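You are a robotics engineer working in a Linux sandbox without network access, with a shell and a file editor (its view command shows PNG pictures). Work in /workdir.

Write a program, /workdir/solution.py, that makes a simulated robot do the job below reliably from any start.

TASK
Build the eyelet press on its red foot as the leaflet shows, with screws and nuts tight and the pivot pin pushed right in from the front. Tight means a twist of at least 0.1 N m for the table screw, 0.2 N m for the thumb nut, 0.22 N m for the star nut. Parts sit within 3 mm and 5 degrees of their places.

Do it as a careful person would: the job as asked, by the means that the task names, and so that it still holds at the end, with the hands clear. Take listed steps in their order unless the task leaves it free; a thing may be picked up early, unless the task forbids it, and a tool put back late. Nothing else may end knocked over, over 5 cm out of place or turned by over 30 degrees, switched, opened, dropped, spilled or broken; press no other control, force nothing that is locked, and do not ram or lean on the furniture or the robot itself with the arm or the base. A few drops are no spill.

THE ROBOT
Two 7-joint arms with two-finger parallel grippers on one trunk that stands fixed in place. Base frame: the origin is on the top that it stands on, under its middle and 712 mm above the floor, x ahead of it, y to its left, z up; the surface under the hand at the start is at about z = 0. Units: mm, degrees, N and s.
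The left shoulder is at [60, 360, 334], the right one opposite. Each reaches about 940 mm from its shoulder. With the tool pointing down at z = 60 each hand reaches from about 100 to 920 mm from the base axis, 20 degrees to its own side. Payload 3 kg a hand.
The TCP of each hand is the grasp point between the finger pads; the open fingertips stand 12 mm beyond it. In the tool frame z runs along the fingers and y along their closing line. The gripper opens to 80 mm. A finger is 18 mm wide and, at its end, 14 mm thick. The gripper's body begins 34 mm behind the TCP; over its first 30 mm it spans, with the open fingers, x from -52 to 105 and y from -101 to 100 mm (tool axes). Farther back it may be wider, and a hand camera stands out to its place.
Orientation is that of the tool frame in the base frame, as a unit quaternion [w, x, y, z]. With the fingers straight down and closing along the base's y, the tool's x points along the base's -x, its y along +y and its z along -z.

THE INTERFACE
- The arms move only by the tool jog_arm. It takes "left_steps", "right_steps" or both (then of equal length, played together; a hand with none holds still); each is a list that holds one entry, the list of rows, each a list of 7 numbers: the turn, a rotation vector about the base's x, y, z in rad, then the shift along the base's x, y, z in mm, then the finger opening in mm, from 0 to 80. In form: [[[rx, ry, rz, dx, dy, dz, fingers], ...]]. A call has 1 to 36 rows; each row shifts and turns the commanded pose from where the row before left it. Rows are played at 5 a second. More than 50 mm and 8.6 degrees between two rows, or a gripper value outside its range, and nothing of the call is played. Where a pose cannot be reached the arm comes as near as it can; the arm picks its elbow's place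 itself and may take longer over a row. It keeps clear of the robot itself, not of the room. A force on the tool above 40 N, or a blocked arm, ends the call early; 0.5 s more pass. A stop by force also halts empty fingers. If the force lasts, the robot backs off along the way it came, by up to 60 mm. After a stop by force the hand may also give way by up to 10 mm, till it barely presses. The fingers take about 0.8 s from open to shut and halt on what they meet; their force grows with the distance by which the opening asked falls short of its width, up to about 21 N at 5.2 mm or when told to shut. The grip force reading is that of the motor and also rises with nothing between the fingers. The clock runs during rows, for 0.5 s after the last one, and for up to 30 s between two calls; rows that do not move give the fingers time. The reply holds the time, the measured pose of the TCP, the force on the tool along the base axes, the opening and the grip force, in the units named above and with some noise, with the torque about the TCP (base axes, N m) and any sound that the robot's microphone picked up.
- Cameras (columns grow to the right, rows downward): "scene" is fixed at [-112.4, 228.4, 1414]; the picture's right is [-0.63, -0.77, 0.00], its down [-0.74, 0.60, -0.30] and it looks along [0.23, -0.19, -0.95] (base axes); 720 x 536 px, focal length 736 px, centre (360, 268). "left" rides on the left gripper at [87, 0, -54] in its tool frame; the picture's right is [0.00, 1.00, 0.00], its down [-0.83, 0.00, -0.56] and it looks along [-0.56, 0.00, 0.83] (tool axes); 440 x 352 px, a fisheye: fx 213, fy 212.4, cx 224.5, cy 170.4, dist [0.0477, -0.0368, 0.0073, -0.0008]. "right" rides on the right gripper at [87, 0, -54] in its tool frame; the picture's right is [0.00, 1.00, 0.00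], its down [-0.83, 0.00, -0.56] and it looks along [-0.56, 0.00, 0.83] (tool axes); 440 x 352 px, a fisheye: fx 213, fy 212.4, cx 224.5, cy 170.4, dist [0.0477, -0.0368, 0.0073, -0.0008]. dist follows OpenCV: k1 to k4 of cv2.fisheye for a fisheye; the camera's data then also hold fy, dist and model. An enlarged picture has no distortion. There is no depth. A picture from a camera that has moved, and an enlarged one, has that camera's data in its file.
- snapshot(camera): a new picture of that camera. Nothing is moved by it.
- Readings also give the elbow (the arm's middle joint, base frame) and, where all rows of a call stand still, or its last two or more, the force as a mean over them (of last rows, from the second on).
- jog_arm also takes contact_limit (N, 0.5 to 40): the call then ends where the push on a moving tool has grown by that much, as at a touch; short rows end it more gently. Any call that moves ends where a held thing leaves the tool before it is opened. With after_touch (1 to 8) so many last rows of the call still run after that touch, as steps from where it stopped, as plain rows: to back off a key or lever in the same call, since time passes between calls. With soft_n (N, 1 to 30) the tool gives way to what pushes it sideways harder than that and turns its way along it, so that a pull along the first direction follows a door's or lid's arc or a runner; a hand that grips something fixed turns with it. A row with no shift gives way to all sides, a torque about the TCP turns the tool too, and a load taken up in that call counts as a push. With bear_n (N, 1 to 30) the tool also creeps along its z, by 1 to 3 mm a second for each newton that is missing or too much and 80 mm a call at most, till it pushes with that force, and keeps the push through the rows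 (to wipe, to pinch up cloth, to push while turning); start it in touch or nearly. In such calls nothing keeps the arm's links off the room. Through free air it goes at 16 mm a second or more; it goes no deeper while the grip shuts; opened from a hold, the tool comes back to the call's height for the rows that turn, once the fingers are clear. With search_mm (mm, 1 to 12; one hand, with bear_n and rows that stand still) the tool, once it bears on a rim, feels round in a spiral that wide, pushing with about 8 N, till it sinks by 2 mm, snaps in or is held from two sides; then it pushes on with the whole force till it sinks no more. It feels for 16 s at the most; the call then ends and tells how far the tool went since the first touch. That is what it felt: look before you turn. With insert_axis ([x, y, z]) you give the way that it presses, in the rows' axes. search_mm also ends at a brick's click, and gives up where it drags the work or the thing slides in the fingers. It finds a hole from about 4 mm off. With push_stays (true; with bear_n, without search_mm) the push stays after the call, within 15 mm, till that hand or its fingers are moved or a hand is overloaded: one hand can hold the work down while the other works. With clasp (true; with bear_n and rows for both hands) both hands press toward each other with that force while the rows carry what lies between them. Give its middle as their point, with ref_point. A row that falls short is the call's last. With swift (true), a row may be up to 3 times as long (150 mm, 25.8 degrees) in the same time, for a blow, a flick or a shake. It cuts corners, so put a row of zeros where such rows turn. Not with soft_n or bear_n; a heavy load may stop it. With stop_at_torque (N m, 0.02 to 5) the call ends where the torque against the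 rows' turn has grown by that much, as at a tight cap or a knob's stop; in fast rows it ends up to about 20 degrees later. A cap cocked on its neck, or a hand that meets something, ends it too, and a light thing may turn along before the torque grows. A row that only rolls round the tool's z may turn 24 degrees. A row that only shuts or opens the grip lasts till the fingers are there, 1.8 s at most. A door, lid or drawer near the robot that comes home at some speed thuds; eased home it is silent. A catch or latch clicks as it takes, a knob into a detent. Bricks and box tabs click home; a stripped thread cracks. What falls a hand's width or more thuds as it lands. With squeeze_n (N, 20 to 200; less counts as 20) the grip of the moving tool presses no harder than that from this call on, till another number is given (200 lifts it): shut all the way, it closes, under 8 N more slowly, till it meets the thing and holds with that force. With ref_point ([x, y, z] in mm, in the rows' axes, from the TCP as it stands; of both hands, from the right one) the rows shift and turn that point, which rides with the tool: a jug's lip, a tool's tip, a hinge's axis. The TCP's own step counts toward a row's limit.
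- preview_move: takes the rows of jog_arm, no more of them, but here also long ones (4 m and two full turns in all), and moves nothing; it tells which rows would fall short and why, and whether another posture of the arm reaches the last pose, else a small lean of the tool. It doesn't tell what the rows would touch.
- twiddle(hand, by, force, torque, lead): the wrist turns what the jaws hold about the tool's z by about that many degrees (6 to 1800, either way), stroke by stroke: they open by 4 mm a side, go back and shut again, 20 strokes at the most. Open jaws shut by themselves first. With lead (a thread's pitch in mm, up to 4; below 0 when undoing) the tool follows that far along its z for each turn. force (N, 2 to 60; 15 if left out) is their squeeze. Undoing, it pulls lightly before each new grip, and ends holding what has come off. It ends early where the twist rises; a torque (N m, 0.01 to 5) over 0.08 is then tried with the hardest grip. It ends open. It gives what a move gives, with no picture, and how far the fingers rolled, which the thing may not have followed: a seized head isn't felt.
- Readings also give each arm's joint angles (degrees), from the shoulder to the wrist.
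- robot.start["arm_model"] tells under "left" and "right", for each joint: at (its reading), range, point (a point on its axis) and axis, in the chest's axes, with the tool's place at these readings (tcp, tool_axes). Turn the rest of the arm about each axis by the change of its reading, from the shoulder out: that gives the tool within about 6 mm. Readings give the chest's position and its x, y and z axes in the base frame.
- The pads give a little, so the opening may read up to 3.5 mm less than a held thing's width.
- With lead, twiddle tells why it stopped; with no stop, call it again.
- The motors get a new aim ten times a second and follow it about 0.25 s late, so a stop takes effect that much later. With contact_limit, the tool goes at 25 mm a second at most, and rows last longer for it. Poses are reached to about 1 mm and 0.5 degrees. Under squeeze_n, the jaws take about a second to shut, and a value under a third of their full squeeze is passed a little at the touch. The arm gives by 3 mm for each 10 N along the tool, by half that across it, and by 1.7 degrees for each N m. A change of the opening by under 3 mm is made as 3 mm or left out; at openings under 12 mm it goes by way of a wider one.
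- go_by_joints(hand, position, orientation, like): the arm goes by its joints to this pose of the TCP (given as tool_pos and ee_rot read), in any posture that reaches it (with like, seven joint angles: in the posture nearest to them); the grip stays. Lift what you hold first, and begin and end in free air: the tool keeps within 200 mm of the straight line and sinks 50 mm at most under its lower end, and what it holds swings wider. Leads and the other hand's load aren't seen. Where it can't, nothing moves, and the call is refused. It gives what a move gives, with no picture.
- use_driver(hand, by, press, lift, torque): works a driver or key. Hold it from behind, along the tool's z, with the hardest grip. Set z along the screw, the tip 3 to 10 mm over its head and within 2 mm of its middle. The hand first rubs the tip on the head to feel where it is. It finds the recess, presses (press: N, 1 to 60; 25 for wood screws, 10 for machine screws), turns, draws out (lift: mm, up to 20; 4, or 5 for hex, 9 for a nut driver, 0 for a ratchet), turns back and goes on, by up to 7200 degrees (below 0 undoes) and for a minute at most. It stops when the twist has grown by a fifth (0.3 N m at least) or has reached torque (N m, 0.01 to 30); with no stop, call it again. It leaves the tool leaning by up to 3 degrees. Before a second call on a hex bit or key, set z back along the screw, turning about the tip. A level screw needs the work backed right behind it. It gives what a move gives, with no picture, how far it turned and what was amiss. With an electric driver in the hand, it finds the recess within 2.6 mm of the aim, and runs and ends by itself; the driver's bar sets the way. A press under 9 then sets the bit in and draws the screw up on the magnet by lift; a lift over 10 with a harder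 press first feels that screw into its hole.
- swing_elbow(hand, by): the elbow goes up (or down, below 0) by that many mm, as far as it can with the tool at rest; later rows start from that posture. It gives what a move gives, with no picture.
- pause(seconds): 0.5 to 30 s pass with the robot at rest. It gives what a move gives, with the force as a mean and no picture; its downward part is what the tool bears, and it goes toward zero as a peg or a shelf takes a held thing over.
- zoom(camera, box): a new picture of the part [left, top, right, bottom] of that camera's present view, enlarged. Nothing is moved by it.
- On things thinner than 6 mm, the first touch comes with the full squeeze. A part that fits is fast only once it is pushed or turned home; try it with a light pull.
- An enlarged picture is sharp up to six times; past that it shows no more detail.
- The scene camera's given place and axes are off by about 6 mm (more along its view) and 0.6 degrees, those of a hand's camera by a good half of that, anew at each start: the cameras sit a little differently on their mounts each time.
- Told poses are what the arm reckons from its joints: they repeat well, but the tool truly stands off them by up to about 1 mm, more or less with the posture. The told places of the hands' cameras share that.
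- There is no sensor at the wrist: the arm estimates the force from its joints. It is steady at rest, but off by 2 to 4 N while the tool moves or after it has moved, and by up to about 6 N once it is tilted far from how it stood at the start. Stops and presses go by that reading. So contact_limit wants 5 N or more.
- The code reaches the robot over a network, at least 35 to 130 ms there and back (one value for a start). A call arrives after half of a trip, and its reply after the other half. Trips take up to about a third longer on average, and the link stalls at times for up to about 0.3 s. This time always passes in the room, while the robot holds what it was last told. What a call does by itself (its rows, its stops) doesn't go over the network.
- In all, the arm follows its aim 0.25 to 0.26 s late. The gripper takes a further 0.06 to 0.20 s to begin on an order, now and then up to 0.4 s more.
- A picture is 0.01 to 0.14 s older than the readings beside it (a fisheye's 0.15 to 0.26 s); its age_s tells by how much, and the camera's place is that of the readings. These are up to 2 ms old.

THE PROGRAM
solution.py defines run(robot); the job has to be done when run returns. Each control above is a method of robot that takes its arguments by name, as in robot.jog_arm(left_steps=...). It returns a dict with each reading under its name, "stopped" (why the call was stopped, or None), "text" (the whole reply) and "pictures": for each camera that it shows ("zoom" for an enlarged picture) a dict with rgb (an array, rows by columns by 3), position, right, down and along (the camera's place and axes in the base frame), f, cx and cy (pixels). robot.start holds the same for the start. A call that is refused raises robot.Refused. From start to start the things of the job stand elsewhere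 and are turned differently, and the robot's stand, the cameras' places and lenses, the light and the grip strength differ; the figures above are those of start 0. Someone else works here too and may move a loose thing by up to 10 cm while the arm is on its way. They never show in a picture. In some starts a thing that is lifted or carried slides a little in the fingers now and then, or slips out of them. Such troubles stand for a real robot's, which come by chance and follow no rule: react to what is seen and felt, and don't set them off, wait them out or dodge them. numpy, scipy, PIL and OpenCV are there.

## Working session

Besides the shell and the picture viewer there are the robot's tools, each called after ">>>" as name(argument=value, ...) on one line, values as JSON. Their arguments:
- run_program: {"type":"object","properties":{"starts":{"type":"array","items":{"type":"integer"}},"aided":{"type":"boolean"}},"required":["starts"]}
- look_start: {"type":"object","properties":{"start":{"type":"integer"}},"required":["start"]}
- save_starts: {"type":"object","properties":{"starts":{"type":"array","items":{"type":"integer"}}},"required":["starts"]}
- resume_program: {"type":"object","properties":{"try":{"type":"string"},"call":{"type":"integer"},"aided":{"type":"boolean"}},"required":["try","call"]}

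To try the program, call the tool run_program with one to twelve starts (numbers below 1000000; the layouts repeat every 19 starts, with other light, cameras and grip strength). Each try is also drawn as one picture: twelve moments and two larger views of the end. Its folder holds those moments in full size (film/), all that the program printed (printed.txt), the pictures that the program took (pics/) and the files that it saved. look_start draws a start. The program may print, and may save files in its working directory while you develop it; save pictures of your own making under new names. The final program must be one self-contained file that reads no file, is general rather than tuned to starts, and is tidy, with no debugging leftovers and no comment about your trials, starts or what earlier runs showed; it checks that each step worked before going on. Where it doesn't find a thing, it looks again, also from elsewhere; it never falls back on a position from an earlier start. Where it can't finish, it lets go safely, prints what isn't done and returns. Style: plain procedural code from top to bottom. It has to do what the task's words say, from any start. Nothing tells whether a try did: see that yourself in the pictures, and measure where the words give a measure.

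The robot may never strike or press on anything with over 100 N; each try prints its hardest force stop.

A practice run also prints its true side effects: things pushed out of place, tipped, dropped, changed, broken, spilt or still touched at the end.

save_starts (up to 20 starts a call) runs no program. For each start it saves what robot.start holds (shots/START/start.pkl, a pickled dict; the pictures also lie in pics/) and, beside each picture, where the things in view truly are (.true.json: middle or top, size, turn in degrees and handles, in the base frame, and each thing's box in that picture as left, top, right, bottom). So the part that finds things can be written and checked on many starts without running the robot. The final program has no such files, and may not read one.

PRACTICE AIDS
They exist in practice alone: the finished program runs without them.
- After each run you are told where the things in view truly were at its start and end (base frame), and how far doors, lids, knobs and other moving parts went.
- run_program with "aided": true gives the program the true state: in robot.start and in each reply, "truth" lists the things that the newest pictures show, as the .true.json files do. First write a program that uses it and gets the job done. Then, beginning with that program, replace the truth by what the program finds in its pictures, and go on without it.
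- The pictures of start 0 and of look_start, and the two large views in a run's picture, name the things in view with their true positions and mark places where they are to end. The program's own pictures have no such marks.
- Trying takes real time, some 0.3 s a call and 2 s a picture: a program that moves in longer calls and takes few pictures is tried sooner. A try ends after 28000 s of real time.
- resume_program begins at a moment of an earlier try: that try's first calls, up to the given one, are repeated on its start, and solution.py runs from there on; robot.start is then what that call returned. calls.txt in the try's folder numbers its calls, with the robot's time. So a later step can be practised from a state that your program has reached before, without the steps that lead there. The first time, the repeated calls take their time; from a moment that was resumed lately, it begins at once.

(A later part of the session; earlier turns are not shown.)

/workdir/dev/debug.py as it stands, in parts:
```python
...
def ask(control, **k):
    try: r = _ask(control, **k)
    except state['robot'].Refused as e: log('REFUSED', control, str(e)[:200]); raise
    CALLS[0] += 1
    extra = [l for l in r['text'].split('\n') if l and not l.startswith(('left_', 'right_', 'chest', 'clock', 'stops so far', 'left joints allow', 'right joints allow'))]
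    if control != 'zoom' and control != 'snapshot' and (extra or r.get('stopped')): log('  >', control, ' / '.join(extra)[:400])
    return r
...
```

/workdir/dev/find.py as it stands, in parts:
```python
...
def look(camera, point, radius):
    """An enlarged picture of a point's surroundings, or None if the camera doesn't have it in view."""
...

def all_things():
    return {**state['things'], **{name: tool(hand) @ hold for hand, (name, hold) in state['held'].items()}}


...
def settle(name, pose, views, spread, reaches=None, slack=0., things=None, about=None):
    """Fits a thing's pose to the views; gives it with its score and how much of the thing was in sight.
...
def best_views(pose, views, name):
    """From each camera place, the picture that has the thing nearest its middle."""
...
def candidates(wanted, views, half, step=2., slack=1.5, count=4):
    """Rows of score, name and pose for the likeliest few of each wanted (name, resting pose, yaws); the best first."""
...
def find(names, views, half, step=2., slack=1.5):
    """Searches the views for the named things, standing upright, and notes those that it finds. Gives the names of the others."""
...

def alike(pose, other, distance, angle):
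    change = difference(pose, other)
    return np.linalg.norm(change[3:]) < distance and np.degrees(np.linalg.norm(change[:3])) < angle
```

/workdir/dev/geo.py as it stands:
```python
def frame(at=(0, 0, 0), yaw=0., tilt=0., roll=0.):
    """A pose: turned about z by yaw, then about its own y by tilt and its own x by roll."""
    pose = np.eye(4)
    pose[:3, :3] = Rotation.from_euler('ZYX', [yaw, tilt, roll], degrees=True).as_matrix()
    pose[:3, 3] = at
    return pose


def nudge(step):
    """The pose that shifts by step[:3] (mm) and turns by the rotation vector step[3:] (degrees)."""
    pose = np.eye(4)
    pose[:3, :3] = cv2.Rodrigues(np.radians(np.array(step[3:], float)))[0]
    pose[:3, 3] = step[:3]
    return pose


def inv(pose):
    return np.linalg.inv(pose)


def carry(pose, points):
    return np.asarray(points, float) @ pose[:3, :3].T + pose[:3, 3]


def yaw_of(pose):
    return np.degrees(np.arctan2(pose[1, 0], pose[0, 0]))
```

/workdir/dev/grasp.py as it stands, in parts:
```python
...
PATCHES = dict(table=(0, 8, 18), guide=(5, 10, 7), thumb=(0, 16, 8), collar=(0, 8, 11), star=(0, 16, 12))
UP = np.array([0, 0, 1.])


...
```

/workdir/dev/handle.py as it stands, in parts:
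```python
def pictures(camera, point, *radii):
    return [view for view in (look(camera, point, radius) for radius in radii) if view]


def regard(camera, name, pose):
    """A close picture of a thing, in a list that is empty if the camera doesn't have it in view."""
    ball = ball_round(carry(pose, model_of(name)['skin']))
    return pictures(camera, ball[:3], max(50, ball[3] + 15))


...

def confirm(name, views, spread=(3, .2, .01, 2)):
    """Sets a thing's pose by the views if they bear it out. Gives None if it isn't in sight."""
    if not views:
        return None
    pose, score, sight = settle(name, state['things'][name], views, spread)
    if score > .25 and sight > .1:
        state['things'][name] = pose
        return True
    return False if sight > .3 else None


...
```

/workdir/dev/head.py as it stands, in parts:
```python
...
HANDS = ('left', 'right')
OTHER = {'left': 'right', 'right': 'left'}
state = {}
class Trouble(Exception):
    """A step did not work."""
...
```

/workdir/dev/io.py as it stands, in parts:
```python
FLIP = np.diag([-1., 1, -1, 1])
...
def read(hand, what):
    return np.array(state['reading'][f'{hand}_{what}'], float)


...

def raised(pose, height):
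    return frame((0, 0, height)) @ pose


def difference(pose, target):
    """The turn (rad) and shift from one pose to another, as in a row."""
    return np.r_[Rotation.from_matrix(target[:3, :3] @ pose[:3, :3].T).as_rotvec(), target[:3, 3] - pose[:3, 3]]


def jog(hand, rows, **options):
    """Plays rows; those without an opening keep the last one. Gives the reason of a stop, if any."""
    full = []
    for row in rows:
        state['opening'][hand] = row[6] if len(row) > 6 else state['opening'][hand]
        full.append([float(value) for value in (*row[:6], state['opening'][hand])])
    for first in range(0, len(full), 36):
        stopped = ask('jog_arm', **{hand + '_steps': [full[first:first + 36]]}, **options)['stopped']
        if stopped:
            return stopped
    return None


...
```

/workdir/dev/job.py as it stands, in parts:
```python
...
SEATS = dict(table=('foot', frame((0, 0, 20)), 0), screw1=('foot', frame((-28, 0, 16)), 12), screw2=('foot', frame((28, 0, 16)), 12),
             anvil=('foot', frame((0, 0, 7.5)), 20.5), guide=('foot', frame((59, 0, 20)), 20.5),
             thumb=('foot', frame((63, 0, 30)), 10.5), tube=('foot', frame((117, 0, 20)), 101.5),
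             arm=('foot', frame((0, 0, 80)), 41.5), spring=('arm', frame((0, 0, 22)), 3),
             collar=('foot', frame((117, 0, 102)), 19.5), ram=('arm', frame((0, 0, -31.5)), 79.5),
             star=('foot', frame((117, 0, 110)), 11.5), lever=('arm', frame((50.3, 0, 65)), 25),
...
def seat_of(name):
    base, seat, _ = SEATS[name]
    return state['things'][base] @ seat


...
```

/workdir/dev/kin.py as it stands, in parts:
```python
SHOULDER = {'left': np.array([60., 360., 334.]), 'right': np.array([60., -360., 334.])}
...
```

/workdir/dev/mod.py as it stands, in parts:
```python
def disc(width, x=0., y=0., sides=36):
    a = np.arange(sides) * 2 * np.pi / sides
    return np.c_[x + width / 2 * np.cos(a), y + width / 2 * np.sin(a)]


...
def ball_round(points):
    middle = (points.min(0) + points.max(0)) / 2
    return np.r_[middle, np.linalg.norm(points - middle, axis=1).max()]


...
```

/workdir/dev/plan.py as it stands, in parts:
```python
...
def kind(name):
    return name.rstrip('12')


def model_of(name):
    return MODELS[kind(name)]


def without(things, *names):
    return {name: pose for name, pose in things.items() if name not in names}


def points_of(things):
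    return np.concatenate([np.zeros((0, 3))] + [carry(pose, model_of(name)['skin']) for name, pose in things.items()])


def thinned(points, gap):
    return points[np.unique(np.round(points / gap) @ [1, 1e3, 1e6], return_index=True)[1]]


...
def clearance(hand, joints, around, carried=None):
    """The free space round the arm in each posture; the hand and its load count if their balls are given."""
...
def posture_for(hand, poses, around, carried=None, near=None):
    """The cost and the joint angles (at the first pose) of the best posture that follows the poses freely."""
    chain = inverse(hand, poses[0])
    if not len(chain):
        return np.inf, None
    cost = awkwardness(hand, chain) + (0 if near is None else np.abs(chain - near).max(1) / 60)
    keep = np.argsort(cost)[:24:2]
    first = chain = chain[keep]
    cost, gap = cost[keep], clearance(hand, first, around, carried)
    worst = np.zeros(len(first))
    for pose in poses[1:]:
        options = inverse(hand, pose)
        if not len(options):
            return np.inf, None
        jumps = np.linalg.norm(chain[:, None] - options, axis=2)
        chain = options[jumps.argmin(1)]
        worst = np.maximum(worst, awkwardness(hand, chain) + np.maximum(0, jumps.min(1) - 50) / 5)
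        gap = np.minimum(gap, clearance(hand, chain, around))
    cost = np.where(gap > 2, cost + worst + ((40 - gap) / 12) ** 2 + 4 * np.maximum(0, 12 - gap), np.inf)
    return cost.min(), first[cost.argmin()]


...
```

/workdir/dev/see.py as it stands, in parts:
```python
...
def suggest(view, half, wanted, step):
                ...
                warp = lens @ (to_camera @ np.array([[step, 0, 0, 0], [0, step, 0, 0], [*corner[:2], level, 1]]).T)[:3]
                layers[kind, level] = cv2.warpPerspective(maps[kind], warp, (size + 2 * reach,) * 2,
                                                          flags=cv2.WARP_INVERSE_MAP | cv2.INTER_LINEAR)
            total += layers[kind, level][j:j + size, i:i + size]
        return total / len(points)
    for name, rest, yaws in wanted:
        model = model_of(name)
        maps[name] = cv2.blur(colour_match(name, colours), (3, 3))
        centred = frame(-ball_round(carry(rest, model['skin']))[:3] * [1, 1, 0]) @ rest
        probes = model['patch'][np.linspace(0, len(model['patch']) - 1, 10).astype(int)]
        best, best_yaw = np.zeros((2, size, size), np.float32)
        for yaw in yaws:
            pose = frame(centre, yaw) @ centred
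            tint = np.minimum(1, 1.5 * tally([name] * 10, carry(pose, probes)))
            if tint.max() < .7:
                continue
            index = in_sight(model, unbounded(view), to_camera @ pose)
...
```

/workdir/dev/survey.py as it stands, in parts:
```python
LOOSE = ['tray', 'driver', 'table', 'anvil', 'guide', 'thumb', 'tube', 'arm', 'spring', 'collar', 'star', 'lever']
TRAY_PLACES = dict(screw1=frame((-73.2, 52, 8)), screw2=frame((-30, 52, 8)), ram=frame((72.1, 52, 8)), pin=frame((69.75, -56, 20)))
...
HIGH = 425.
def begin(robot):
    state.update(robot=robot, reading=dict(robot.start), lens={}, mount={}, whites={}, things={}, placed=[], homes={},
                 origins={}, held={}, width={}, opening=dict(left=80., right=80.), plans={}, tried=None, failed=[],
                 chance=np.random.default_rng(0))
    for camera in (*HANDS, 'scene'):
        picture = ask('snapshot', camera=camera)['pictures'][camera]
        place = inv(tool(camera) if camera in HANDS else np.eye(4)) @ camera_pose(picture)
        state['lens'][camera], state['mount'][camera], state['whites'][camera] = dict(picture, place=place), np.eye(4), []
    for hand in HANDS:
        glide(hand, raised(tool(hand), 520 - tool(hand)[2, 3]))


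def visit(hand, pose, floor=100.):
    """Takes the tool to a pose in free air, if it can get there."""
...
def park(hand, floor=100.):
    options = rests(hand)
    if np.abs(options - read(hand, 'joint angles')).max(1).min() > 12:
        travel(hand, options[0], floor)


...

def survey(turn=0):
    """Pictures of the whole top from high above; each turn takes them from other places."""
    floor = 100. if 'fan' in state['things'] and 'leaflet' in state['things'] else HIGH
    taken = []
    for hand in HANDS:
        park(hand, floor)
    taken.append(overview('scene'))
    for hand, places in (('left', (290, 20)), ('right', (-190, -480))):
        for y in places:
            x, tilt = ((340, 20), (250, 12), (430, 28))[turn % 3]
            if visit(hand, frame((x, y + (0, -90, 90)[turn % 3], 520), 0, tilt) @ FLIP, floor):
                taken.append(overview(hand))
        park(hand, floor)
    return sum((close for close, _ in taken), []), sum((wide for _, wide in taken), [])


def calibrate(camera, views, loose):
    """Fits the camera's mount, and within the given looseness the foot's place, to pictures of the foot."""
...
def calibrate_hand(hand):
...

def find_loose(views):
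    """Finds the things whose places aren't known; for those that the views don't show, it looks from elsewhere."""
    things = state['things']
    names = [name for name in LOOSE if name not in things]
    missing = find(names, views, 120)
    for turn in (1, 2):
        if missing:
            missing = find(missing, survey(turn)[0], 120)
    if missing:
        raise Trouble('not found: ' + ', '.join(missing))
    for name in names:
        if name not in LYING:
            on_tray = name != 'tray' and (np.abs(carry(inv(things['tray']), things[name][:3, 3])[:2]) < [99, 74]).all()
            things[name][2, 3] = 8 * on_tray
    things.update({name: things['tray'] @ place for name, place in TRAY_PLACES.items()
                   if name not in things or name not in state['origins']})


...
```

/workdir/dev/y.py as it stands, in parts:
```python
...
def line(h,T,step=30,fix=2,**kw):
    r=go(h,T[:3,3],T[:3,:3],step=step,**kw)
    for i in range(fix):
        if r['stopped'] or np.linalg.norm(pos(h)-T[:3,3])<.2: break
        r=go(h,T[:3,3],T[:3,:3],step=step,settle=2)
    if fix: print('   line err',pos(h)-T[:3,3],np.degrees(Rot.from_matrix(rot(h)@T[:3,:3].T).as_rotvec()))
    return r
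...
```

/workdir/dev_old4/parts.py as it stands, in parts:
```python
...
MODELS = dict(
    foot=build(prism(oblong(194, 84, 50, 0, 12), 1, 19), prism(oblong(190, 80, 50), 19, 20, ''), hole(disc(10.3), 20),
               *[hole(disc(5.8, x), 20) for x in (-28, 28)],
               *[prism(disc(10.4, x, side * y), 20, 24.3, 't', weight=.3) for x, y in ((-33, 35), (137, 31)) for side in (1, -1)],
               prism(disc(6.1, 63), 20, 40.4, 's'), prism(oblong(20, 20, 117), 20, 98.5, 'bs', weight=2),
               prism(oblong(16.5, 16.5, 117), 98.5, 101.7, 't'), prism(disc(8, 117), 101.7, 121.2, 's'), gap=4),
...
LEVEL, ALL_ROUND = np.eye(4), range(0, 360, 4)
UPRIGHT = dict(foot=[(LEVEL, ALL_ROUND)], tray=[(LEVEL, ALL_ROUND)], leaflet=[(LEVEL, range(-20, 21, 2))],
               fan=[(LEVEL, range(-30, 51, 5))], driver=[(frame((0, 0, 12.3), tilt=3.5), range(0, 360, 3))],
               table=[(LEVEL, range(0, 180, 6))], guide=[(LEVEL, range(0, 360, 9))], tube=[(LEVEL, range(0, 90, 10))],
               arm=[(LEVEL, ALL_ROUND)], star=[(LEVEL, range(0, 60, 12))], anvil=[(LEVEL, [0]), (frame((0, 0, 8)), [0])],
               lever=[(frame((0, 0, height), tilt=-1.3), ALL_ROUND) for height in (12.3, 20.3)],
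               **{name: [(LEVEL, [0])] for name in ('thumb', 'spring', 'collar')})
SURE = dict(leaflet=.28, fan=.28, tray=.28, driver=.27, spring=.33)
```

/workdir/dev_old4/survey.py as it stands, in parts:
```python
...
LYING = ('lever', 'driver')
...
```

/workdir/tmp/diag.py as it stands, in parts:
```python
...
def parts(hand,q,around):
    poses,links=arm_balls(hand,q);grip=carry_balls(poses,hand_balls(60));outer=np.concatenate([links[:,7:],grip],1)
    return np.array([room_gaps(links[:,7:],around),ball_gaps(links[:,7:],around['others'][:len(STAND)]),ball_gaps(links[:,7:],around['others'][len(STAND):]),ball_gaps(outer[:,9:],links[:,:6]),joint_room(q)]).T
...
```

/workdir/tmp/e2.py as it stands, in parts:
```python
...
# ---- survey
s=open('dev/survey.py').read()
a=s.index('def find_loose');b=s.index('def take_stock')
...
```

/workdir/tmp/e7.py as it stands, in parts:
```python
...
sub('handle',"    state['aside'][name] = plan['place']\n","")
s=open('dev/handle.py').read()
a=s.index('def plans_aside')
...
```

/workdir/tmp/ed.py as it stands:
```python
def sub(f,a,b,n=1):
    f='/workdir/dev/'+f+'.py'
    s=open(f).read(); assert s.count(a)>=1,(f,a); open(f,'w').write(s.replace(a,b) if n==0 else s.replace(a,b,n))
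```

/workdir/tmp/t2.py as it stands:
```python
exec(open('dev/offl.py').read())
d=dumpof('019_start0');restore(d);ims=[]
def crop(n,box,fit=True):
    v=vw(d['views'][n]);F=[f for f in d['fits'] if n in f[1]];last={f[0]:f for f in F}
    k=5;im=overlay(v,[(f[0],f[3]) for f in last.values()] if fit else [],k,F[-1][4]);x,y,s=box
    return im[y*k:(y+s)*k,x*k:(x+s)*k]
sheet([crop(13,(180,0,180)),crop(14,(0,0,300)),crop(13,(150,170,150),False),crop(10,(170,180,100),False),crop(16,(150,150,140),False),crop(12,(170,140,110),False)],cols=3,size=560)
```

```bash
cd /workdir && cat dev/job.py dev/debug.py dev/t2.py dev/step.py dev/offl.py tmp/ed.py
```

```text
# The leaflet's order: what each part sits on, its seat there, and how far before the seat it first meets something.
SEATS = dict(table=('foot', frame((0, 0, 20)), 0), screw1=('foot', frame((-28, 0, 16)), 12), screw2=('foot', frame((28, 0, 16)), 12),
             anvil=('foot', frame((0, 0, 7.5)), 20.5), guide=('foot', frame((59, 0, 20)), 20.5),
             thumb=('foot', frame((63, 0, 30)), 10.5), tube=('foot', frame((117, 0, 20)), 101.5),
             arm=('foot', frame((0, 0, 80)), 41.5), spring=('arm', frame((0, 0, 22)), 3),
             collar=('foot', frame((117, 0, 102)), 19.5), ram=('arm', frame((0, 0, -31.5)), 79.5),
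             star=('foot', frame((117, 0, 110)), 11.5), lever=('arm', frame((50.3, 0, 65)), 25),
             pin=('arm', frame((50.3, -12.7, 65)), 36))
# For each thread: its pitch, the degrees of a stroke, the height of the fingertips, and the height of the part when it is down.
THREADS = dict(screw1=(1., 240, 29, 10), screw2=(1., 120, 29, 10), thumb=(1., 70, 40.5, 30), star=(1.25, 120, 118, 110))
# For each nut: the twist (N m) that ends a stroke, and the degrees for which the fingers then slip on round it.
NUTS = dict(thumb=(.26, 35), star=(.5, 0))
# Parts that are let go this far above their seats.
RELEASE = dict(tube=16, thumb=6, star=7.8)
# How far before their seats parts may meet further rims.
RIMS = dict(screw1=[4], screw2=[4], tube=[81.7], arm=[21.7], ram=[53.5], pin=[29.2, 16.6])
# How far the things that others sit on may seem off their noted poses: sideways, in height, in tilt and in yaw.
GIVE = dict(foot=(1, .1, .01, .3), arm=(1, 1, .8, .8))
# Moves from the seat that the hand needs room for.
MOVES = dict(tube=[frame((0, 0, 13))], thumb=[frame((0, 0, 4.5))], star=[frame((0, 0, 3))], pin=[frame((0, -41, 0)), LEVEL])


def seat_of(name):
    base, seat, _ = SEATS[name]
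    return state['things'][base] @ seat


def aim(hand, name, turn, way):
    """Lines the held part up just before its seat; gives the tool's pose with the part seated."""
    base, _, entry = SEATS[name]
    for _ in range(3):
        views = pictures(hand, seat_of(name)[:3, 3] - way * entry, 50) + check_hold(hand)
        see_hold(hand, views, (.7, .3, .1, .3, .3, .3))
        seen = settle(base, state['things'][base], views + regard(hand, base, state['things'][base]), GIVE[base])[0]
        target = seen @ SEATS[name][1] @ turn @ inv(state['held'][hand][1])
        ready = frame(-way * (entry + 4)) @ target
        done = alike(tool(hand), ready, 2.5, 1)
        line_up(hand, ready)
        if done:
            break
    return target


def push_home(hand, name, target, way):
    """Moves the part along the way till the tool is at the target; on a rim it feels for the opening. Tells if it got there."""
    def left():
        return (target - tool(hand))[:3, 3] @ way
    release = RELEASE.get(name, 0)
    for _ in range(4):
        advance(hand, way, left() - release + (0 if name == 'tube' else 3))
        if left() < release + 2:
            return True
        if any(abs(left() - rim) < 2.5 for rim in [SEATS[name][2], *RIMS.get(name, [])]):
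            jog(hand, [STILL] * 5, bear_n=10, search_mm=4, insert_axis=way.tolist())
        else:
            advance(hand, way, min(left() - release, 12), 15, soft_n=3)
        log('   pushed, left %.1f' % left())
    return left() < release + 2


def stroke(hand, start, degrees, opening, torque=None, beyond=0):
    """Grips, turns (slowly, if up to a torque), opens and goes back. Gives the degrees turned and whether it was stopped."""
    count = int(np.ceil(degrees / (5 if torque else 20)))
    jog(hand, [[*STILL, 0]])
    stopped = jog(hand, [[0, 0, -np.radians(degrees) / count, 0, 0, 0]] * count + [STILL] * 2,
                  **(dict(stop_at_torque=torque) if torque else {}))
    if stopped and beyond:
        jog(hand, [[0, 0, -np.radians(beyond) / 7, 0, 0, 0]] * 7 + [STILL] * 2)
    turned = (yaw_of(start @ FLIP) - yaw_of(tool(hand) @ FLIP) + 60) % 360 - 60
    log('   stroke %.0f %.2f' % (turned, read(hand, 'ft_torque')[2]), read(hand, 'width'), bool(stopped))
    jog(hand, [[*STILL, opening], STILL, STILL])
    count = int(np.ceil(max(turned, 1) / 20))
    jog(hand, [[0, 0, np.radians(turned) / count, 0, 0, 0]] * count + [STILL])
    glide(hand, start, contact_limit=10)
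    return turned, bool(stopped)


def height_over(hand, name, seat, guess):
    """How far above its seat the camera sees a part, or the guess if it doesn't see it well."""
    pose = raised(seat, guess)
    pose, score, _ = settle(name, pose, regard(hand, name, pose), (.5, .5, 3, .01, .01, 30 * (name == 'star') + .01), about=pose)
    return (pose - seat)[2, 3] if score > .25 else guess


def run_down(name):
    """Turns a screw or nut down its thread with the fingers, stroke by stroke; a nut till it is tight."""
    pitch, degrees, tips, down = THREADS[name]
    seat = raised(seat_of(name), down - SEATS[name][1][2, 3])
    grip, width = frame((0, 0, tips + 12 - down)) @ FLIP, GRIPS[kind(name)][-1][3]
    others = without(state['things'], name)
    places, moves = [(0, seat @ frame(yaw=yaw)) for yaw in range(0, 360, 5)], [frame(yaw=-turn) for turn in np.linspace(0, degrees, 7)]
    plans = [plan for plan in (reach(hand, name, places, grip, width - 3, scenes_for(hand, others), moves) for hand in HANDS) if plan]
    if not plans:
        raise Trouble(f'no way to turn the {name}')
    plan = min(plans, key=lambda plan: plan['cost'])
    log(short(plan))
    hand, opening = plan['hand'], width + 9
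    set_fingers(hand, opening)
    go_to_top(plan)
    go_in(plan, plan['bend'])
    shift = seen_shift(hand, 'foot', seat[:3, 3])
    start, seat = shift @ plan['place'] @ grip, shift @ seat
    line_up(hand, raised(start, 18), .4)
    if advance(hand, -UP, 18 if name in NUTS else 22, 6):
        start = raised(start, (tool(hand) - start)[2, 3] + .8)
    if abs(start[2, 3] - tips - 12) > 3:
        raise Trouble(f'the fingers met something at the {name}')
    line_up(hand, start, .4)
    height, stops = height_over(hand, name, seat, 5), 0
    for count in range(int(360 * (height / pitch + 4) / degrees) + 4):
        turned, stopped = stroke(hand, start, degrees, opening, *(NUTS.get(name, ()) if height < 1.2 else ()))
        stops = stops + 1 if stopped else 0
        height -= pitch * turned / 360
        if count % 4 == 3 and (height > 0 or name in NUTS):
            height = height_over(hand, name, seat, height)
        log('   height %.1f' % height)
        if stops == 3 or height < -1 and name not in NUTS:
            break
    done = height_over(hand, name, seat, 2) < 1.2 and (name not in NUTS or stops == 3)
    state['things'][name] = raised(seat_of(name), down - SEATS[name][1][2, 3])
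    withdraw(plan, name)
    if not done:
        raise Trouble(f'the {name} did not go down its thread')


def upright(grip):
    return grip[2, 2] < -.99


def rests_at(name):
    """The pose of a part that has just been put in."""
    return raised(seat_of(name), RELEASE[name] if name in NUTS else 0)


def seen_at(name, place, views):
    pose, score, sight = settle(name, place, views, (1.5, 2, 2, 2))
    return sight > .1 and score > (.15 if name == 'spring' else .25) and alike(pose, place, 6, 6)


def check_seat(name, views):
    """Notes the part as built in if these views, or closer ones, show it in its place."""
    place = state['things'][name]
    if not (views and seen_at(name, place, views)):
        views = close_views(name, place)
        if not seen_at(name, place, views):
            if not confirm(name, views, (4, 6, 4, 4)):
                del state['things'][name]
            raise Trouble(f'the {name} is not in its seat')
    state['placed'].append(name)


def mount(name):
    """Fetches a part and puts it in its seat."""
    for _, place in equals(name, rests_at(name)):
        if name in state['things'] and alike(state['things'][name], place, 2.5, 9):
            state['things'][name] = place
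            return check_seat(name, [])
    entry, moves = SEATS[name][2], MOVES.get(name, [LEVEL])
    way = seat_of(name)[:3, 1] if name == 'pin' else -UP
    rise, goals = 25 if name == 'pin' else max(25, entry + 6) - moves[0][2, 3], equals(name, seat_of(name))
    hand = holder(name) or fetch(name, goals, moves, rise, upright if name in NUTS else None)
    mark('held ' + name)
    plan = bring(hand, goals, moves, rise)
    careful(hand, frame(-way * (entry + 5)) @ plan['place'] @ inv(state['held'][hand][1]), 2)
    turn = inv(seat_of(name)) @ plan['place']
    target = aim(hand, name, turn, way)
    if not push_home(hand, name, target, way) or slipped_out(hand):
        glide(hand, frame(-way * (entry + 5 + (tool(hand) - target)[:3, 3] @ way)) @ tool(hand), 5, contact_limit=25)
        raise Trouble(f'the {name} did not go home')
    if name == 'pin':
        advance(hand, way, 5, 16)
    log('left', (target - tool(hand))[:3, 3] @ way)
    let_go(hand)
    state['things'][name] = rests_at(name) @ turn
    check_seat(name, withdraw(plan, name))


def clear_ground(name):
    """Moves the parts away that would be hard to take once this one is built in."""
    later = list(SEATS)[list(SEATS).index(name) + 1:]
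    for other in later:
        future = {**state['things'], name: seat_of(name)}
        if other in UPRIGHT and cKDTree(points_of({name: future[name]})[:, :2]).query(future[other][:2, 3])[0] < 150:
            if not plan_aside(other, future, 30):
                set_aside(other, 55)


def back_off(hand):
    """Takes the hand back into free air the way it came; a thing that has slipped out is looked for under it."""
    plan, lost = state['plans'].pop(hand, None), slipped_out(hand) and state['held'].pop(hand)
    if plan:
        if tool(hand)[2, 3] < plan['bend'][2, 3]:
            glide(hand, raised(tool(hand), (plan['bend'] - tool(hand))[2, 3]), 5, contact_limit=20)
        for pose in [*plan['corners'], plan['top']]:
            if pose[2, 3] > tool(hand)[2, 3] - 10:
                glide(hand, frame((pose - tool(hand))[:3, 3]) @ tool(hand), 5, 2, contact_limit=20)
    if lost:
        name, state['tried'] = lost[0], None
        set_fingers(hand, 60)
        places = [state['origins'][name], *([rests_at(name)] if name in SEATS else [])]
        state['things'][name] = min(places, key=lambda place: np.linalg.norm((place - tool(hand))[:2, 3]))
        if not confirm(name, regard(hand, name, state['things'][name]), (4, .2, .01, 5)):
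            del state['things'][name]


def recover(trouble, attempt):
    """After a step that went wrong: hands clear, a thing that is still held put down if need be, and a new look round."""
    for hand in HANDS:
        back_off(hand)
    if isinstance(trouble, Blocked) and state['tried']:
        state['failed'].append(state['tried'])
    state['tried'] = None
    for hand, (name, _) in list(state['held'].items()):
        if attempt % 2 == 0 and name in UPRIGHT:
            put_down(hand, free_places(name, state['things']))
    if not state['held']:
        refresh()


def persist(action, name):
    """Does a step; where it goes wrong, it is tried again."""
    trouble = None
    for attempt in range(6):
        try:
            if trouble:
                recover(trouble, attempt)
            return action(name)
        except (Trouble, state['robot'].Refused) as caught:
            trouble = caught
            print(f'{name}: {trouble}')
            log('TROUBLE', action.__name__, name, trouble)
            mark('trouble')
    raise Trouble(f'gave up on the {name}')


STEPS = [(mount, 'table'), (mount, 'screw1'), (mount, 'screw2'), (run_down, 'screw2'), (run_down, 'screw1'),
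         (drive, 'screw1'), (drive, 'screw2'), (put_back, 'driver'), (mount, 'anvil'), (mount, 'guide'),
         (mount, 'thumb'), (run_down, 'thumb'), (mount, 'tube'), (clear_ground, 'arm'), (mount, 'arm'), (mount, 'spring'), (mount, 'collar'),
         (mount, 'ram'), (mount, 'star'), (run_down, 'star'), (mount, 'lever'), (mount, 'pin')]


# ---- development only ----
import pickle, time, functools, traceback, warnings; warnings.simplefilter("ignore")
np.set_printoptions(precision=2, suppress=True, linewidth=170)
LOG = open('log.txt', 'w'); VIEWS = []; T0 = time.time(); CALLS = [0]
def log(*a): print('[%d %.0fs]' % (CALLS[0], state.get('reading', {}).get('clock', 0)), *a, file=LOG, flush=True)
def pp(T): return '(%.1f %.1f %.1f | %.1f %.1f %.1f)' % (*T[:3, 3], *Rotation.from_matrix(T[:3, :3]).as_euler('ZYX', degrees=True))
def short(a):
    if isinstance(a, np.ndarray): return pp(a) if a.shape == (4, 4) else str(a) if a.size < 9 else '<arr>'
    if isinstance(a, (list, tuple)): return '[' + ' '.join(short(x) for x in a) + ']' if len(a) < 9 else '<%d>' % len(a)
    if isinstance(a, dict) and 'grip' in a: return '<%s tilt %.0f cost %.0f %.0f wait %.0f at %s top %s>' % (a['hand'], np.degrees(np.arcsin(a['grip'][2, 0])), a['cost'], a.get('total', 0), a['wait'][0], pp(a['place'] @ a['grip'] @ FLIP), a['top'][:3, 3].round())
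    if isinstance(a, dict): return '<view>' if 'tone' in a else '{' + ' '.join(f'{k}={short(v)}' for k, v in a.items()) + '}' if len(a) < 9 and 'tree' not in a else '<dict>'
    return '%.2f' % a if isinstance(a, float) else str(a)
def traced(*names):
    for n in names:
        def wrap(f):
            @functools.wraps(f)
            def g(*a, **k):
                t = time.process_time()
                try: r = f(*a, **k)
                except Exception as e: log(f.__name__, *map(short, a), 'RAISED', repr(e)); raise
                log(f.__name__, *map(short, a), short(k) if k else '', '->', short(r), 'cpu %.1f' % (time.process_time() - t)); return r
            return g
        globals()[n] = wrap(globals()[n])
_ask, _make_view, _look = ask, make_view, look
def ask(control, **k):
    try: r = _ask(control, **k)
    except state['robot'].Refused as e: log('REFUSED', control, str(e)[:200]); raise
    CALLS[0] += 1
    extra = [l for l in r['text'].split('\n') if l and not l.startswith(('left_', 'right_', 'chest', 'clock', 'stops so far', 'left joints allow', 'right joints allow'))]
    if control != 'zoom' and control != 'snapshot' and (extra or r.get('stopped')): log('  >', control, ' / '.join(extra)[:400])
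    return r
def make_view(camera, picture): return dict(_make_view(camera, picture), rgb=picture['rgb'])
def look(*a):
    v = _look(*a)
    if v:
        v['n'] = len(VIEWS); w = {k: x for k, x in v.items() if k not in ('tone', 'rgb')}
        VIEWS.append(dict(w, jpg=cv2.imencode('.webp', v['rgb'], [cv2.IMWRITE_WEBP_QUALITY, 97])[1], call=CALLS[0]))
    return v
def snapshot_state():
    s = {k: v for k, v in state.items() if k not in ('robot', 'reading', 'lens', 'rated')}
    s['lens'] = {c: {k: v for k, v in l.items() if k != 'rgb'} | dict(shape=l['rgb'].shape) for c, l in state['lens'].items()}
    return pickle.loads(pickle.dumps(s))
MARKS = []
def mark(tag): MARKS.append((tag, CALLS[0], snapshot_state())); log('MARK', tag)
def finish():
    mark('end'); pickle.dump(dict(views=VIEWS, marks=MARKS, fits=FITS), open('dump.pkl', 'wb'))
    log('real %.0f cpu %.0f' % (time.time() - T0, time.process_time()))

_settle = settle
QUIET = [0]
def settle(name, pose, views, spread, *a, **k):
    r = _settle(name, pose, views, spread, *a, **k)
    if not QUIET[0]:
        d = difference(pose, r[0]); R = k['about'][:3, :3] if k.get('about') is not None else np.eye(3)
        log('   fit', name, [v.get('n') for v in views], 'hold' if k.get('about') is not None else '', 'd', d[3:] @ R, np.degrees(d[:3] @ R), 'score %.2f sight %.2f' % r[1:])
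        FITS.append((name, [v.get('n') for v in views], pose, r[0], k.get('things') or all_things(), CALLS[0]))
    return r
FITS = []
_candidates = candidates
def candidates(*a, **k):
    QUIET[0] += 1
    try: r = _candidates(*a, **k)
    finally: QUIET[0] -= 1
    for n in dict.fromkeys(x[1] for x in r):
        R = [x for x in r if x[1] == n]
        log('   found', n, pp(R[0][2]), ' '.join('%.2f' % x[0] for x in R))
    return r
def resume(robot, blob):
    import base64, zlib
    CALLS[0] = FIRST_CALL
    state.update(pickle.loads(zlib.decompress(base64.b64decode(blob))), robot=robot, reading=dict(robot.start))
    for l in state['lens'].values(): l['rgb'] = np.zeros(l['shape'], np.uint8)
traced('plan_move', 'take', 'bring', 'aim', 'push_home', 'set_down', 'make_room', 'slide', 'plan_slide', 'hand_over', 'refresh')
def run(robot):
    try:
        if 'BLOB' in globals(): resume(robot, BLOB)
        else: begin(robot); take_stock(); mark('stock')
        state.setdefault('step', 0); state['step'] = globals().get('STEP', state['step'])
        for index, (action, name) in enumerate(STEPS):
            if index < state['step'] or index not in globals().get('ONLY', range(99)): continue
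            try: persist(action, name)
            except Trouble as e:
                print(e)
                if state['held'] or name not in ('star', 'anvil', 'collar', 'guide'): raise
                if name == 'star': ONLY.remove(19)
            state['step'] = index + 1; mark(action.__name__ + ' ' + name)
        for hand in HANDS: park(hand)
        print('DONE')
    except Exception: log(traceback.format_exc()); print('FAILED', traceback.format_exc()[-100:])
    finish()
ONLY = list(range(22))
# offline: loads all final modules; restore(run, mark) sets state from a dump
import pickle,time,sys,glob,os
for f in 'head geo kin mod parts fit see body io plan find survey grasp handle drive job'.split():
    if os.path.exists(f'/workdir/dev/{f}.py'): exec(compile(open(f'/workdir/dev/{f}.py').read(),f+'.py','exec'))
np.set_printoptions(precision=2,suppress=True,linewidth=170)
def pp(T): return '(%.1f %.1f %.1f | %.1f %.1f %.1f)' % (*T[:3, 3], *Rotation.from_matrix(T[:3, :3]).as_euler('ZYX', degrees=True))
def dumpof(run): return pickle.load(open(glob.glob(f'/workdir/runs/{run}*/dump.pkl')[-1] if '_' not in str(run) else f'/workdir/runs/{run}/dump.pkl','rb'))
def restore(d,mark=-1):
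    m=d['marks'][mark] if isinstance(mark,int) else [x for x in d['marks'] if x[0]==mark][-1]
    state.clear();state.update(pickle.loads(pickle.dumps(m[2])));state.setdefault('reading',{});state.setdefault('whites',dict(left=[],right=[],scene=[]))
def vw(w):
    rgb=cv2.imdecode(w['jpg'],1);t=w['told']
    v=make_view(w['camera'],dict(rgb=rgb,position=t[:3,3],right=t[:3,0],down=t[:3,1],along=t[:3,2],f=w['f'],cx=w['centre'][0],cy=w['centre'][1]))
    return dict(w,tone=v['tone'],rgb=rgb)
def overlay(v,items=(),k=1,things=None):
    im=cv2.resize((255*(v['rgb']/255.)**.7).astype(np.uint8)[:,:,::-1],None,fx=k,fy=k,interpolation=cv2.INTER_CUBIC)
    for n,T in items:
        w=screened(v,n,T,things if things is not None else dict(items));m=model_of(n);to=inv(eye_of(v))@T
        for u in project(v,carry(to,m['points'][in_sight(m,w,to,w['blockers'])])): cv2.circle(im,tuple(int(a) for a in (u*k-.5)*16),10,(0,255,0),-1,cv2.LINE_AA,4)
    cv2.putText(im,'%s %s'%(v['camera'],v.get('n')),(im.shape[1]//2-40,14),0,.5,(255,0,255),1)
    return im
def sheet(ims,out='tmp/a.png',cols=4,size=440):
    ims=[cv2.resize(i[:,(i.shape[1]-i.shape[0])//2:][:,:i.shape[0]],(size,size),interpolation=cv2.INTER_AREA) for i in ims]
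    while len(ims)%cols: ims.append(ims[0]*0)
    cv2.imwrite(out,np.vstack([np.hstack(ims[i:i+cols]) for i in range(0,len(ims),cols)]))
def sub(f,a,b,n=1):
    f='/workdir/dev/'+f+'.py'
    s=open(f).read(); assert s.count(a)>=1,(f,a); open(f,'w').write(s.replace(a,b) if n==0 else s.replace(a,b,n))
```

```bash
cd /workdir && cp -r dev dev_old5 && cat > tmp/e20.py <<'E'
import sys; sys.path.insert(0,'/workdir/tmp')
from ed import sub
sub('parts',"(-14.5, 180)","(14.5, 180)")
sub('parts',"star=[(90, 0), (180, 0)]","star=[(0, 90), (180, 0)]")
# seats move up to the parts
s=open('dev/job.py').read()
i=s.index("# For each thread")
seats=s[:i]; open('dev/job.py','w').write(s[i:])
open('dev/parts.py','a').write(seats)
sub('job','''def seat_of(name):
    base, seat, _ = SEATS[name]
    return state['things'][base] @ seat


''','')
sub('plan','''def without(things''','''def seat_of(name):
    base, seat, _ = SEATS[name]
    return state['things'][base] @ seat


def ball_of(name, pose):
    return ball_round(carry(pose, model_of(name)['skin']))


def without(things''')
sub('plan','''def thinned(''','''def grounded(name, pose):
    """The pose, shifted so that the thing rests on the top with its middle over the origin."""
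    return frame(-np.r_[ball_of(name, pose)[:2], points_of({name: pose})[:, 2].min()]) @ pose


def level_at(point, things):
    """The height of the top at this place, or of the plate that lies there."""
    return max([0] + [things[name][2, 3] + height for name, height in (('tray', 8), ('foot', 20), ('table', 8))
                      if name in things and (MODELS[name]['planes'][0, :16] @ inv(things[name]) @ np.r_[point, 1]).max() < 0])


def thinned(''')
sub('find',"ball_round(carry(pose, model_of(name)['skin']))","ball_of(name, pose)",0)
sub('see',"ball_round(carry(rest, model['skin']))","ball_of(name, rest)")
sub('find','''def all_things():''','''def pictures(camera, point, radius):
    """Like look, as a list that may be empty."""
    view = look(camera, point, radius)
    return [view] if view else []


def regard(camera, name, pose, margin=15):
    """A close picture of a thing, in a list that is empty if the camera doesn't have it in view."""
    ball = ball_of(name, pose)
    return pictures(camera, ball[:3], max(35, ball[3]) + margin)


def all_things():''')
sub('find','''

def alike(pose, other, distance, angle):
    change = difference(pose, other)
    return np.linalg.norm(change[3:]) < distance and np.degrees(np.linalg.norm(change[:3])) < angle
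''','')
sub('io','''def raised(pose, height):
    return frame((0, 0, height)) @ pose


def difference(pose, target):
    """The turn (rad) and shift from one pose to another, as in a row."""
    return np.r_[Rotation.from_matrix(target[:3, :3] @ pose[:3, :3].T).as_rotvec(), target[:3, 3] - pose[:3, 3]]


''','')
open('dev/geo.py','a').write('''

def raised(pose, height):
    return frame((0, 0, height)) @ pose


def difference(pose, target):
    """The turn (rad) and shift from one pose to another, as in a row."""
    return np.r_[Rotation.from_matrix(target[:3, :3] @ pose[:3, :3].T).as_rotvec(), target[:3, 3] - pose[:3, 3]]


def alike(pose, other, distance, angle):
    change = difference(pose, other)
    return np.linalg.norm(change[3:]) < distance and np.degrees(np.linalg.norm(change[:3])) < angle


def first(row):
    return row[0]
''')
sub('io','''    for first in range(0, len(full), 36):
        stopped = ask('jog_arm', **{hand + '_steps': [full[first:first + 36]]}, **options)['stopped']''','''    for index in range(0, len(full), 36):
        stopped = ask('jog_arm', **{hand + '_steps': [full[index:index + 36]]}, **options)['stopped']''')
sub('plan','''    first = chain = chain[keep]
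    cost, gap = cost[keep], clearance(hand, first, around, carried)
    worst = np.zeros(len(first))''','''    starts = chain = chain[keep]
    cost, gap = cost[keep], clearance(hand, starts, around, carried)
    worst = np.zeros(len(starts))''')
sub('plan',"return cost.min(), first[cost.argmin()]","return cost.min(), starts[cost.argmin()]")

# survey
s=open('dev/survey.py').read()
s=s[:s.index('def find_loose')]+'''def find_standing(names, views):
    """Finds things that stand the right way up; the tray brings the small parts that are kept in it."""
    things = state['things']
    missing = find(names, views, 120)
    for name in names:
        if name not in [*missing, *LYING]:
            things[name][2, 3] = 0 if name == 'tray' else level_at(things[name][:3, 3], without(things, name))
    if 'tray' in names and 'tray' in things:
        things.update({name: things['tray'] @ place for name, place in without(TRAY_PLACES, *state['homes']).items()})
    return missing


def take_stock(_):
    """Finds everything on the top and sets the cameras by the foot."""
    close, wide, missing, things = [], [], ['foot', 'leaflet', 'fan'], state['things']
    for _ in range(3):
        if missing:
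            more_close, more_wide = survey()
            close, wide = close + more_close, wide + more_wide
            missing = (find([name for name in missing if name == 'foot'], more_close, 120, slack=7)
                       + find([name for name in missing if name != 'foot'], wide, 330, step=6, slack=7))
    if missing:
        raise Trouble('not found: ' + ', '.join(missing))
    things['foot'][2, 3] = 0
    for hand in HANDS:
        calibrate_hand(hand)
    if not calibrate('scene', best_views(things['foot'], [view for view in close if view['camera'] == 'scene'], 'foot'), .01):
        close = [view for view in close if view['camera'] != 'scene']
    for name, yaws in (('leaflet', [0]), ('fan', range(-10, 11, 5))):
        guesses = [things[name] @ frame((-35, 0, 0), yaw) @ frame((35, 0, 0)) for yaw in yaws]
        fits = [settle(name, guess, wide, (10, .1, .01, 3), (8, 5, 3, 2), 1.5) for guess in guesses]
        things[name] = max(fits, key=lambda row: row[1])[0]
    missing = find_standing(LOOSE, close)
    for _ in range(2):
        missing = missing and find_standing(missing, survey()[0])
    state['first seen'] = dict(things)


def close_views(name, pose, count=2, margin=15):
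    """Pictures of a thing's place from several sides, taken by a free hand from as near as it gets."""
    views, middle = [], ball_of(name, pose)[:3]
    hands = sorted(set(HANDS) - set(state['held']), key=lambda hand: np.linalg.norm(SHOULDER[hand] - middle))
    for height, hand, yaw in product((140, 220, 340), hands, (0, 120, 240, 60, 180, 300)):
        if len(views) < count:
            park(OTHER[hand])
            if visit(hand, frame(middle + height * UP, yaw) @ FLIP):
                views += regard(hand, name, pose, margin)
    return views


def ways_to_rest(name, level=0):
    """Rows of the name, a pose in which the thing may rest on this level, and the yaws in which it is looked for."""
    rows = UPRIGHT[kind(name)][:1]
    for tilt, roll in FALLEN.get(kind(name), ()):
        step = 360 if tilt == 180 and kind(name) in AXES else 4 if ball_of(name, LEVEL)[3] > 40 else 10
        rows.append((grounded(name, frame(tilt=tilt, roll=roll)), range(0, 360, step)))
    return [(name, raised(pose, level), yaws) for pose, yaws in rows]


def levelled(name, pose):
    """The pose of a round thing, spun about its axis so that the fingers would close on it along a level line."""
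    axis = AXES.get(kind(name))
    spins = [pose] if axis is None else [pose @ nudge([0, 0, 0, *angle * np.eye(3)[axis]]) for angle in range(360)]
    return max(spins, key=lambda spun: spun[2, 0 if axis == 2 else 2])


def examine(name, place, hints):
    """Searches round a place from near by, for the thing resting in any way or leaning. Gives rows of a score and a pose."""
    views, things, rows = close_views(name, place, 3, 40), all_things(), []
    middle = ball_of(name, place)[:3]
    levels = {level_at(middle + [*shift, 0], things) for shift in [(0, 0), *disc(70, sides=8)]}
    poses = [pose for pose in hints if np.linalg.norm((ball_of(name, pose)[:3] - middle)[:2]) < 50]
    for level in levels:
        poses += [pose for _, _, pose in candidates(ways_to_rest(name, level), views, 45, 1.5, 0, 6)]
    for pose in poses if views else ():
        for doubt, spread in ((0, (2, 1, .01, 3)), (.05, (4, 8, 10, 6))):
            seen, score, sight = settle(name, pose, views, spread, things=things)
            rows.append((score * min(1, sight) - doubt, seen))
    return rows


def search(name, views):
    """Finds a lost thing, however it lies: the views suggest places, and a hand looks at these from near by."""
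    hints = list(state['trail'].get(name, []))
    if name in SEATS and SEATS[name][0] in ['foot', *state['placed']]:
        hints += [raised(seat_of(name), height) for height in np.arange(0, SEATS[name][2] + 4, 7)]
    likely = [(score - (np.linalg.norm((pose - hints[0])[:2, 3]) / 3000 if name in state['trail'] else 0), pose)
              for score, _, pose in candidates(ways_to_rest(name), views, 120, count=10)]
    places = [pose for score, pose in sorted(likely, key=first, reverse=True) if score > .1]
    rows, been = [(.27, None)], []
    for place in [*places[:2], *hints, *places[2:]]:
        middle = ball_of(name, place)[:2]
        if max(rows, key=first)[0] < .42 and len(been) < 6 and all(np.linalg.norm(middle - other) > 30 for other in been):
            been.append(middle)
            rows += examine(name, place, hints)
    pose = max(rows, key=first)[1]
    if pose is not None:
        state['things'][name] = levelled(name, pose)


def lose(name):
    """Notes that a thing is no longer where it was."""
    state['trail'][name] = [state['things'].pop(name)]


def refresh():
    """Looks over the whole top again, and searches for the things that are not where they were noted."""
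    views, things = survey()[0], state['things']
    for name in LOOSE:
        seen = name in things and name not in state['placed'] and best_views(things[name], views, name)
        if seen:
            _, score, sight = settle(name, things[name], seen, (1, .1, .01, 1), slack=1.5)
            if sight > .5 and score < .75 * SURE.get(name, .4):
                lose(name)
    if 'tray' not in things:
        find_standing(['tray'], views)
    for name in ['driver', *SEATS]:
        if name not in all_things():
            search(name, views)
'''
open('dev/survey.py','w').write(s)
sub('survey','''def survey(turn=0):
    """Pictures of the whole top from high above; each turn takes them from other places."""
    floor = 100. if 'fan' in state['things'] and 'leaflet' in state['things'] else HIGH
    taken = []
''','''def survey():
    """Pictures of the whole top from high above, each time from other places."""
    floor = 100. if 'fan' in state['things'] and 'leaflet' in state['things'] else HIGH
    taken, (x, aside, tilt) = [], ((340, 0, 20), (250, -90, 12), (430, 90, 28))[state['surveys'] % 3]
    state['surveys'] += 1
''')
sub('survey','''            x, tilt = ((340, 20), (250, 12), (430, 28))[turn % 3]
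            if visit(hand, frame((x, y + (0, -90, 90)[turn % 3], 520), 0, tilt) @ FLIP, floor):''','''            if visit(hand, frame((x, y + aside, 520), 0, tilt) @ FLIP, floor):''')
sub('survey','''origins={}, held={}, width={}, opening=dict(left=80., right=80.), plans={}, tried=None, failed=[],
                 chance''','''trail={}, held={}, width={}, opening=dict(left=80., right=80.), plans={}, tried=None, failed=[],
                 done=set(), surveys=0, chance''')
sub('grasp',"UP = np.array([0, 0, 1.])\n","")
sub('geo',"def frame(","AHEAD, LEFT, UP = np.eye(3)\n\n\ndef frame(")
s=open('dev/handle.py').read()
open('dev/handle.py','w').write(s[s.index('def confirm'):])
E
python tmp/e20.py; grep -n "origins\|pictures(" dev/{handle,drive,job,grasp,survey}.py; cat tmp/plantest.py
```

```text
dev/handle.py:15:    return settle(base, pose, pictures(hand, point, 50) + regard(hand, base, pose), (1, .1, .01, .3))[0] @ inv(pose)
dev/handle.py:127:    state['origins'][name] = state['things'].pop(name)
dev/handle.py:128:    state['homes'].setdefault(name, state['origins'][name])
dev/handle.py:129:    see_hold(hand, regard(hand, name, state['origins'][name]))
dev/drive.py:87:        views += pictures(hand, carry(tool(hand), (0, 0, 181)), 55)
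dev/job.py:19:        views = pictures(hand, seat_of(name)[:3, 3] - way * entry, 50) + check_hold(hand)
dev/job.py:187:        places = [state['origins'][name], *([rests_at(name)] if name in SEATS else [])]
exec(open('dev/offl.py').read())
LAY=pickle.load(open('tmp/layouts.pkl','rb'))
def colgap(T,op):
    local=(COLUMNS[:,:3]-T[:3,3])@T[:3,:3];local[:,1]=abs(local[:,1])
    return min((np.linalg.norm(np.maximum(np.maximum(lo-local,local-hi),0),axis=1)-COLUMNS[:,3]).min() for lo,hi in hand_boxes(op))
def desc(p):
    g=p['grip'];c=colgap(p['place']@g,p['width']+PLAY)
    return '%s%d:%.0f'%(p['hand'][0],round(np.degrees(np.arcsin(g[2,0]))),p.get('total',p['cost']))+('~' if abs((p['top']-p['bend'])[:2,3]).max()>1 else '')+('^' if p['corners'] else '')+(' col%.0f'%c if c<37 else '')
def take(n,p):
    ev.append((n,'take '+desc(p),p['total']));state['homes'].setdefault(n,th[n]);del th[n];state['held'][p['hand']]=n,inv(p['grip']);state['width'][p['hand']]=p['width']
def set_down(h,goals):
    n,hold=state['held'][h];p=reach(h,n,goals,inv(hold),state['width'][h],scenes_for(h,th),spare=2)
    if not p: raise Trouble('no set down '+n)
    del state['held'][h];th[n]=state['aside'][n]=p['place'];ev.append((n,'down (%.0f %.0f):%.0f'%(*p['place'][:2,3],p['cost']),p['cost']))
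def slide(n,p):
    th[n]=frame(p['place'][:3,0]*p['length'])@th[n];ev.append((n,'SLIDE %s to (%.0f %.0f)'%(desc(p),*th[n][:2,3]),99))
for arg in sys.argv[1:]:
    L,*only=arg.split(':');L=int(L)
    state.clear();state.update(things=dict(LAY[L]),held={},width={},homes={},aside={},placed=[],reading={h+'_joint angles':[-45,-30,0,115,0,95,0] for h in HANDS},failed=[]);th=state['things'];t=time.time();row=[]
    for act,n in STEPS:
        ev=[];t1=time.time()
        try:
            if only and n not in only and not(n=='screw1' and act is drive and 'driver' in only): pass
            elif act is mount:
                base,seat,entry=SEATS[n];moves=MOVES.get(n,[LEVEL])
                fetch(n,equals(n,seat_of(n)),moves,25 if n=='pin' else max(25,entry+6)-moves[0][2,3],upright if n in NUTS else None);state['held'].clear()
            elif act is clear_ground: act(n)
            elif act is drive and n=='screw1': fetch('driver',[],suits=leaves_rear_free)
            elif act is put_back:
                try: act(n)
                except Trouble as e: ev.append((n,str(e),99));set_down(holder(n),free_places(n,th));act(n)
        except Trouble as e: ev.append((n,'FAIL '+str(e),99));state['held'].clear()
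        if act is mount: th[n]=seat_of(n);state['placed'].append(n)
        if len(ev)>1 or ev and (ev[0][2]>30 or 'col' in ev[0][1] or '^' in ev[0][1]): row.append(', '.join(a+' '+b for a,b,_ in ev)+(' [%.0fs]'%(time.time()-t1) if time.time()-t1>40 else ''))
    print(L,'%.0fs'%(time.time()-t),' | '.join(row),flush=True)
```

```bash
cd /workdir && for r in runs/03[3-6]_start*; do grep -B2 "pushed, left" $r/log.txt | grep -v "^--" | sed -E 's/\(the readings are from after the stop\); the commanded pose is now the measured one//' | cut -c1-210 | sed "s|^|${r:5} |"; done | grep -v " fit \| aim " | head -50; grep -h "\] left " runs/036*/log.txt | awk '{printf "%.1f ",$4}'
```

```text
036_start39 [513 544s]   > jog_arm stopped in row 4 (left hand): the force on the tool changed by as much as was asked; the commanded pose now lies on the row's line, as far along as the tool got
036_start39 [514 554s]   > jog_arm the left tool went since the first touch: [-2.7, 2.4, -9.1] / stopped in row 5 (left hand): it sank and bears again, or is held from two sides; the commanded pose is now the measured one
036_start39 [514 554s]    pushed, left 3.7
036_start39 [515 555s]   > jog_arm stopped in row 3 (left hand): the force on the tool changed by as much as was asked; the commanded pose now lies on the row's line, as far along as the tool got
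036_start39 [516 565s]   > jog_arm the left tool went since the first touch: [5.6, -0.2, 0.1] / stopped in row 5 (left hand): the force on the tool passed its limit at 41 N 
036_start39 [516 565s]    pushed, left 3.8
036_start39 [517 566s]   > jog_arm stopped in row 3 (left hand): the force on the tool changed by as much as was asked; the commanded pose now lies on the row's line, as far along as the tool got
036_start39 [518 572s]   > jog_arm the left tool went since the first touch: [3.2, -2.0, 0.1] / stopped in row 5 (left hand): the force on the tool passed its limit at 40 N 
036_start39 [518 572s]    pushed, left 4.0
036_start39 [519 573s]   > jog_arm stopped in row 3 (left hand): the force on the tool changed by as much as was asked; the commanded pose now lies on the row's line, as far along as the tool got
036_start39 [520 577s]   > jog_arm the left tool went since the first touch: [3.0, -0.7, 0.0] / stopped in row 5 (left hand): the force on the tool passed its limit at 45 N 
036_start39 [520 577s]    pushed, left 3.8
036_start43 [205 252s]   > jog_arm stopped in row 5 (left hand): the force on the tool changed by as much as was asked; the commanded pose now lies on the row's line, as far along as the tool got
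036_start43 [206 256s]   > jog_arm the left tool went since the first touch: [-0.7, 1.1, -11.9] / stopped in row 5 (left hand): it sank and bears again, or is held from two sides; the commanded pose is now the measured one
036_start43 [206 256s]    pushed, left -0.3
036_start48 [1629 2535s]   > jog_arm stopped in row 5 (left hand): the force on the tool changed by as much as was asked; the commanded pose now lies on the row's line, as far along as the tool got
036_start48 [1630 2540s]   > jog_arm the left tool went since the first touch: [1.0, 0.8, -25.2] / stopped in row 5 (left hand): it sank and bears again, or is held from two sides; the commanded pose is now the measured on
036_start48 [1630 2540s]    pushed, left -1.6
036_start50 [247 300s]   > jog_arm stopped in row 5 (left hand): the force on the tool changed by as much as was asked; the commanded pose now lies on the row's line, as far along as the tool got
036_start50 [248 304s]   > jog_arm the left tool went since the first touch: [1.2, -0.2, -8.7] / stopped in row 5 (left hand): it sank and bears again, or is held from two sides; the commanded pose is now the measured one
036_start50 [248 304s]    pushed, left 3.4
0.1 0.1 0.1 -0.7 0.2 0.0 -0.3 0.2 0.2 0.1 5.9 15.6 -0.1 -2.7 -1.2 7.8 -2.2 -0.6 -0.1 0.5 0.2 0.2 -0.0 6.2 15.5 0.5 -1.2 0.5 -1.1 7.9 -0.7 -0.7 -0.1 0.1 -0.0 0.4 -0.0 6.1 16.1 -0.0 -2.0 0.4 -2.1 7.7 -1.6 -0.9 -0.2 -0.5 -0.8 0.0 -0.2 0.1 6.2 16.0 0.2 -1.4 -1.4 7.8 0.1 0.2 -0.0 -1.1 
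```

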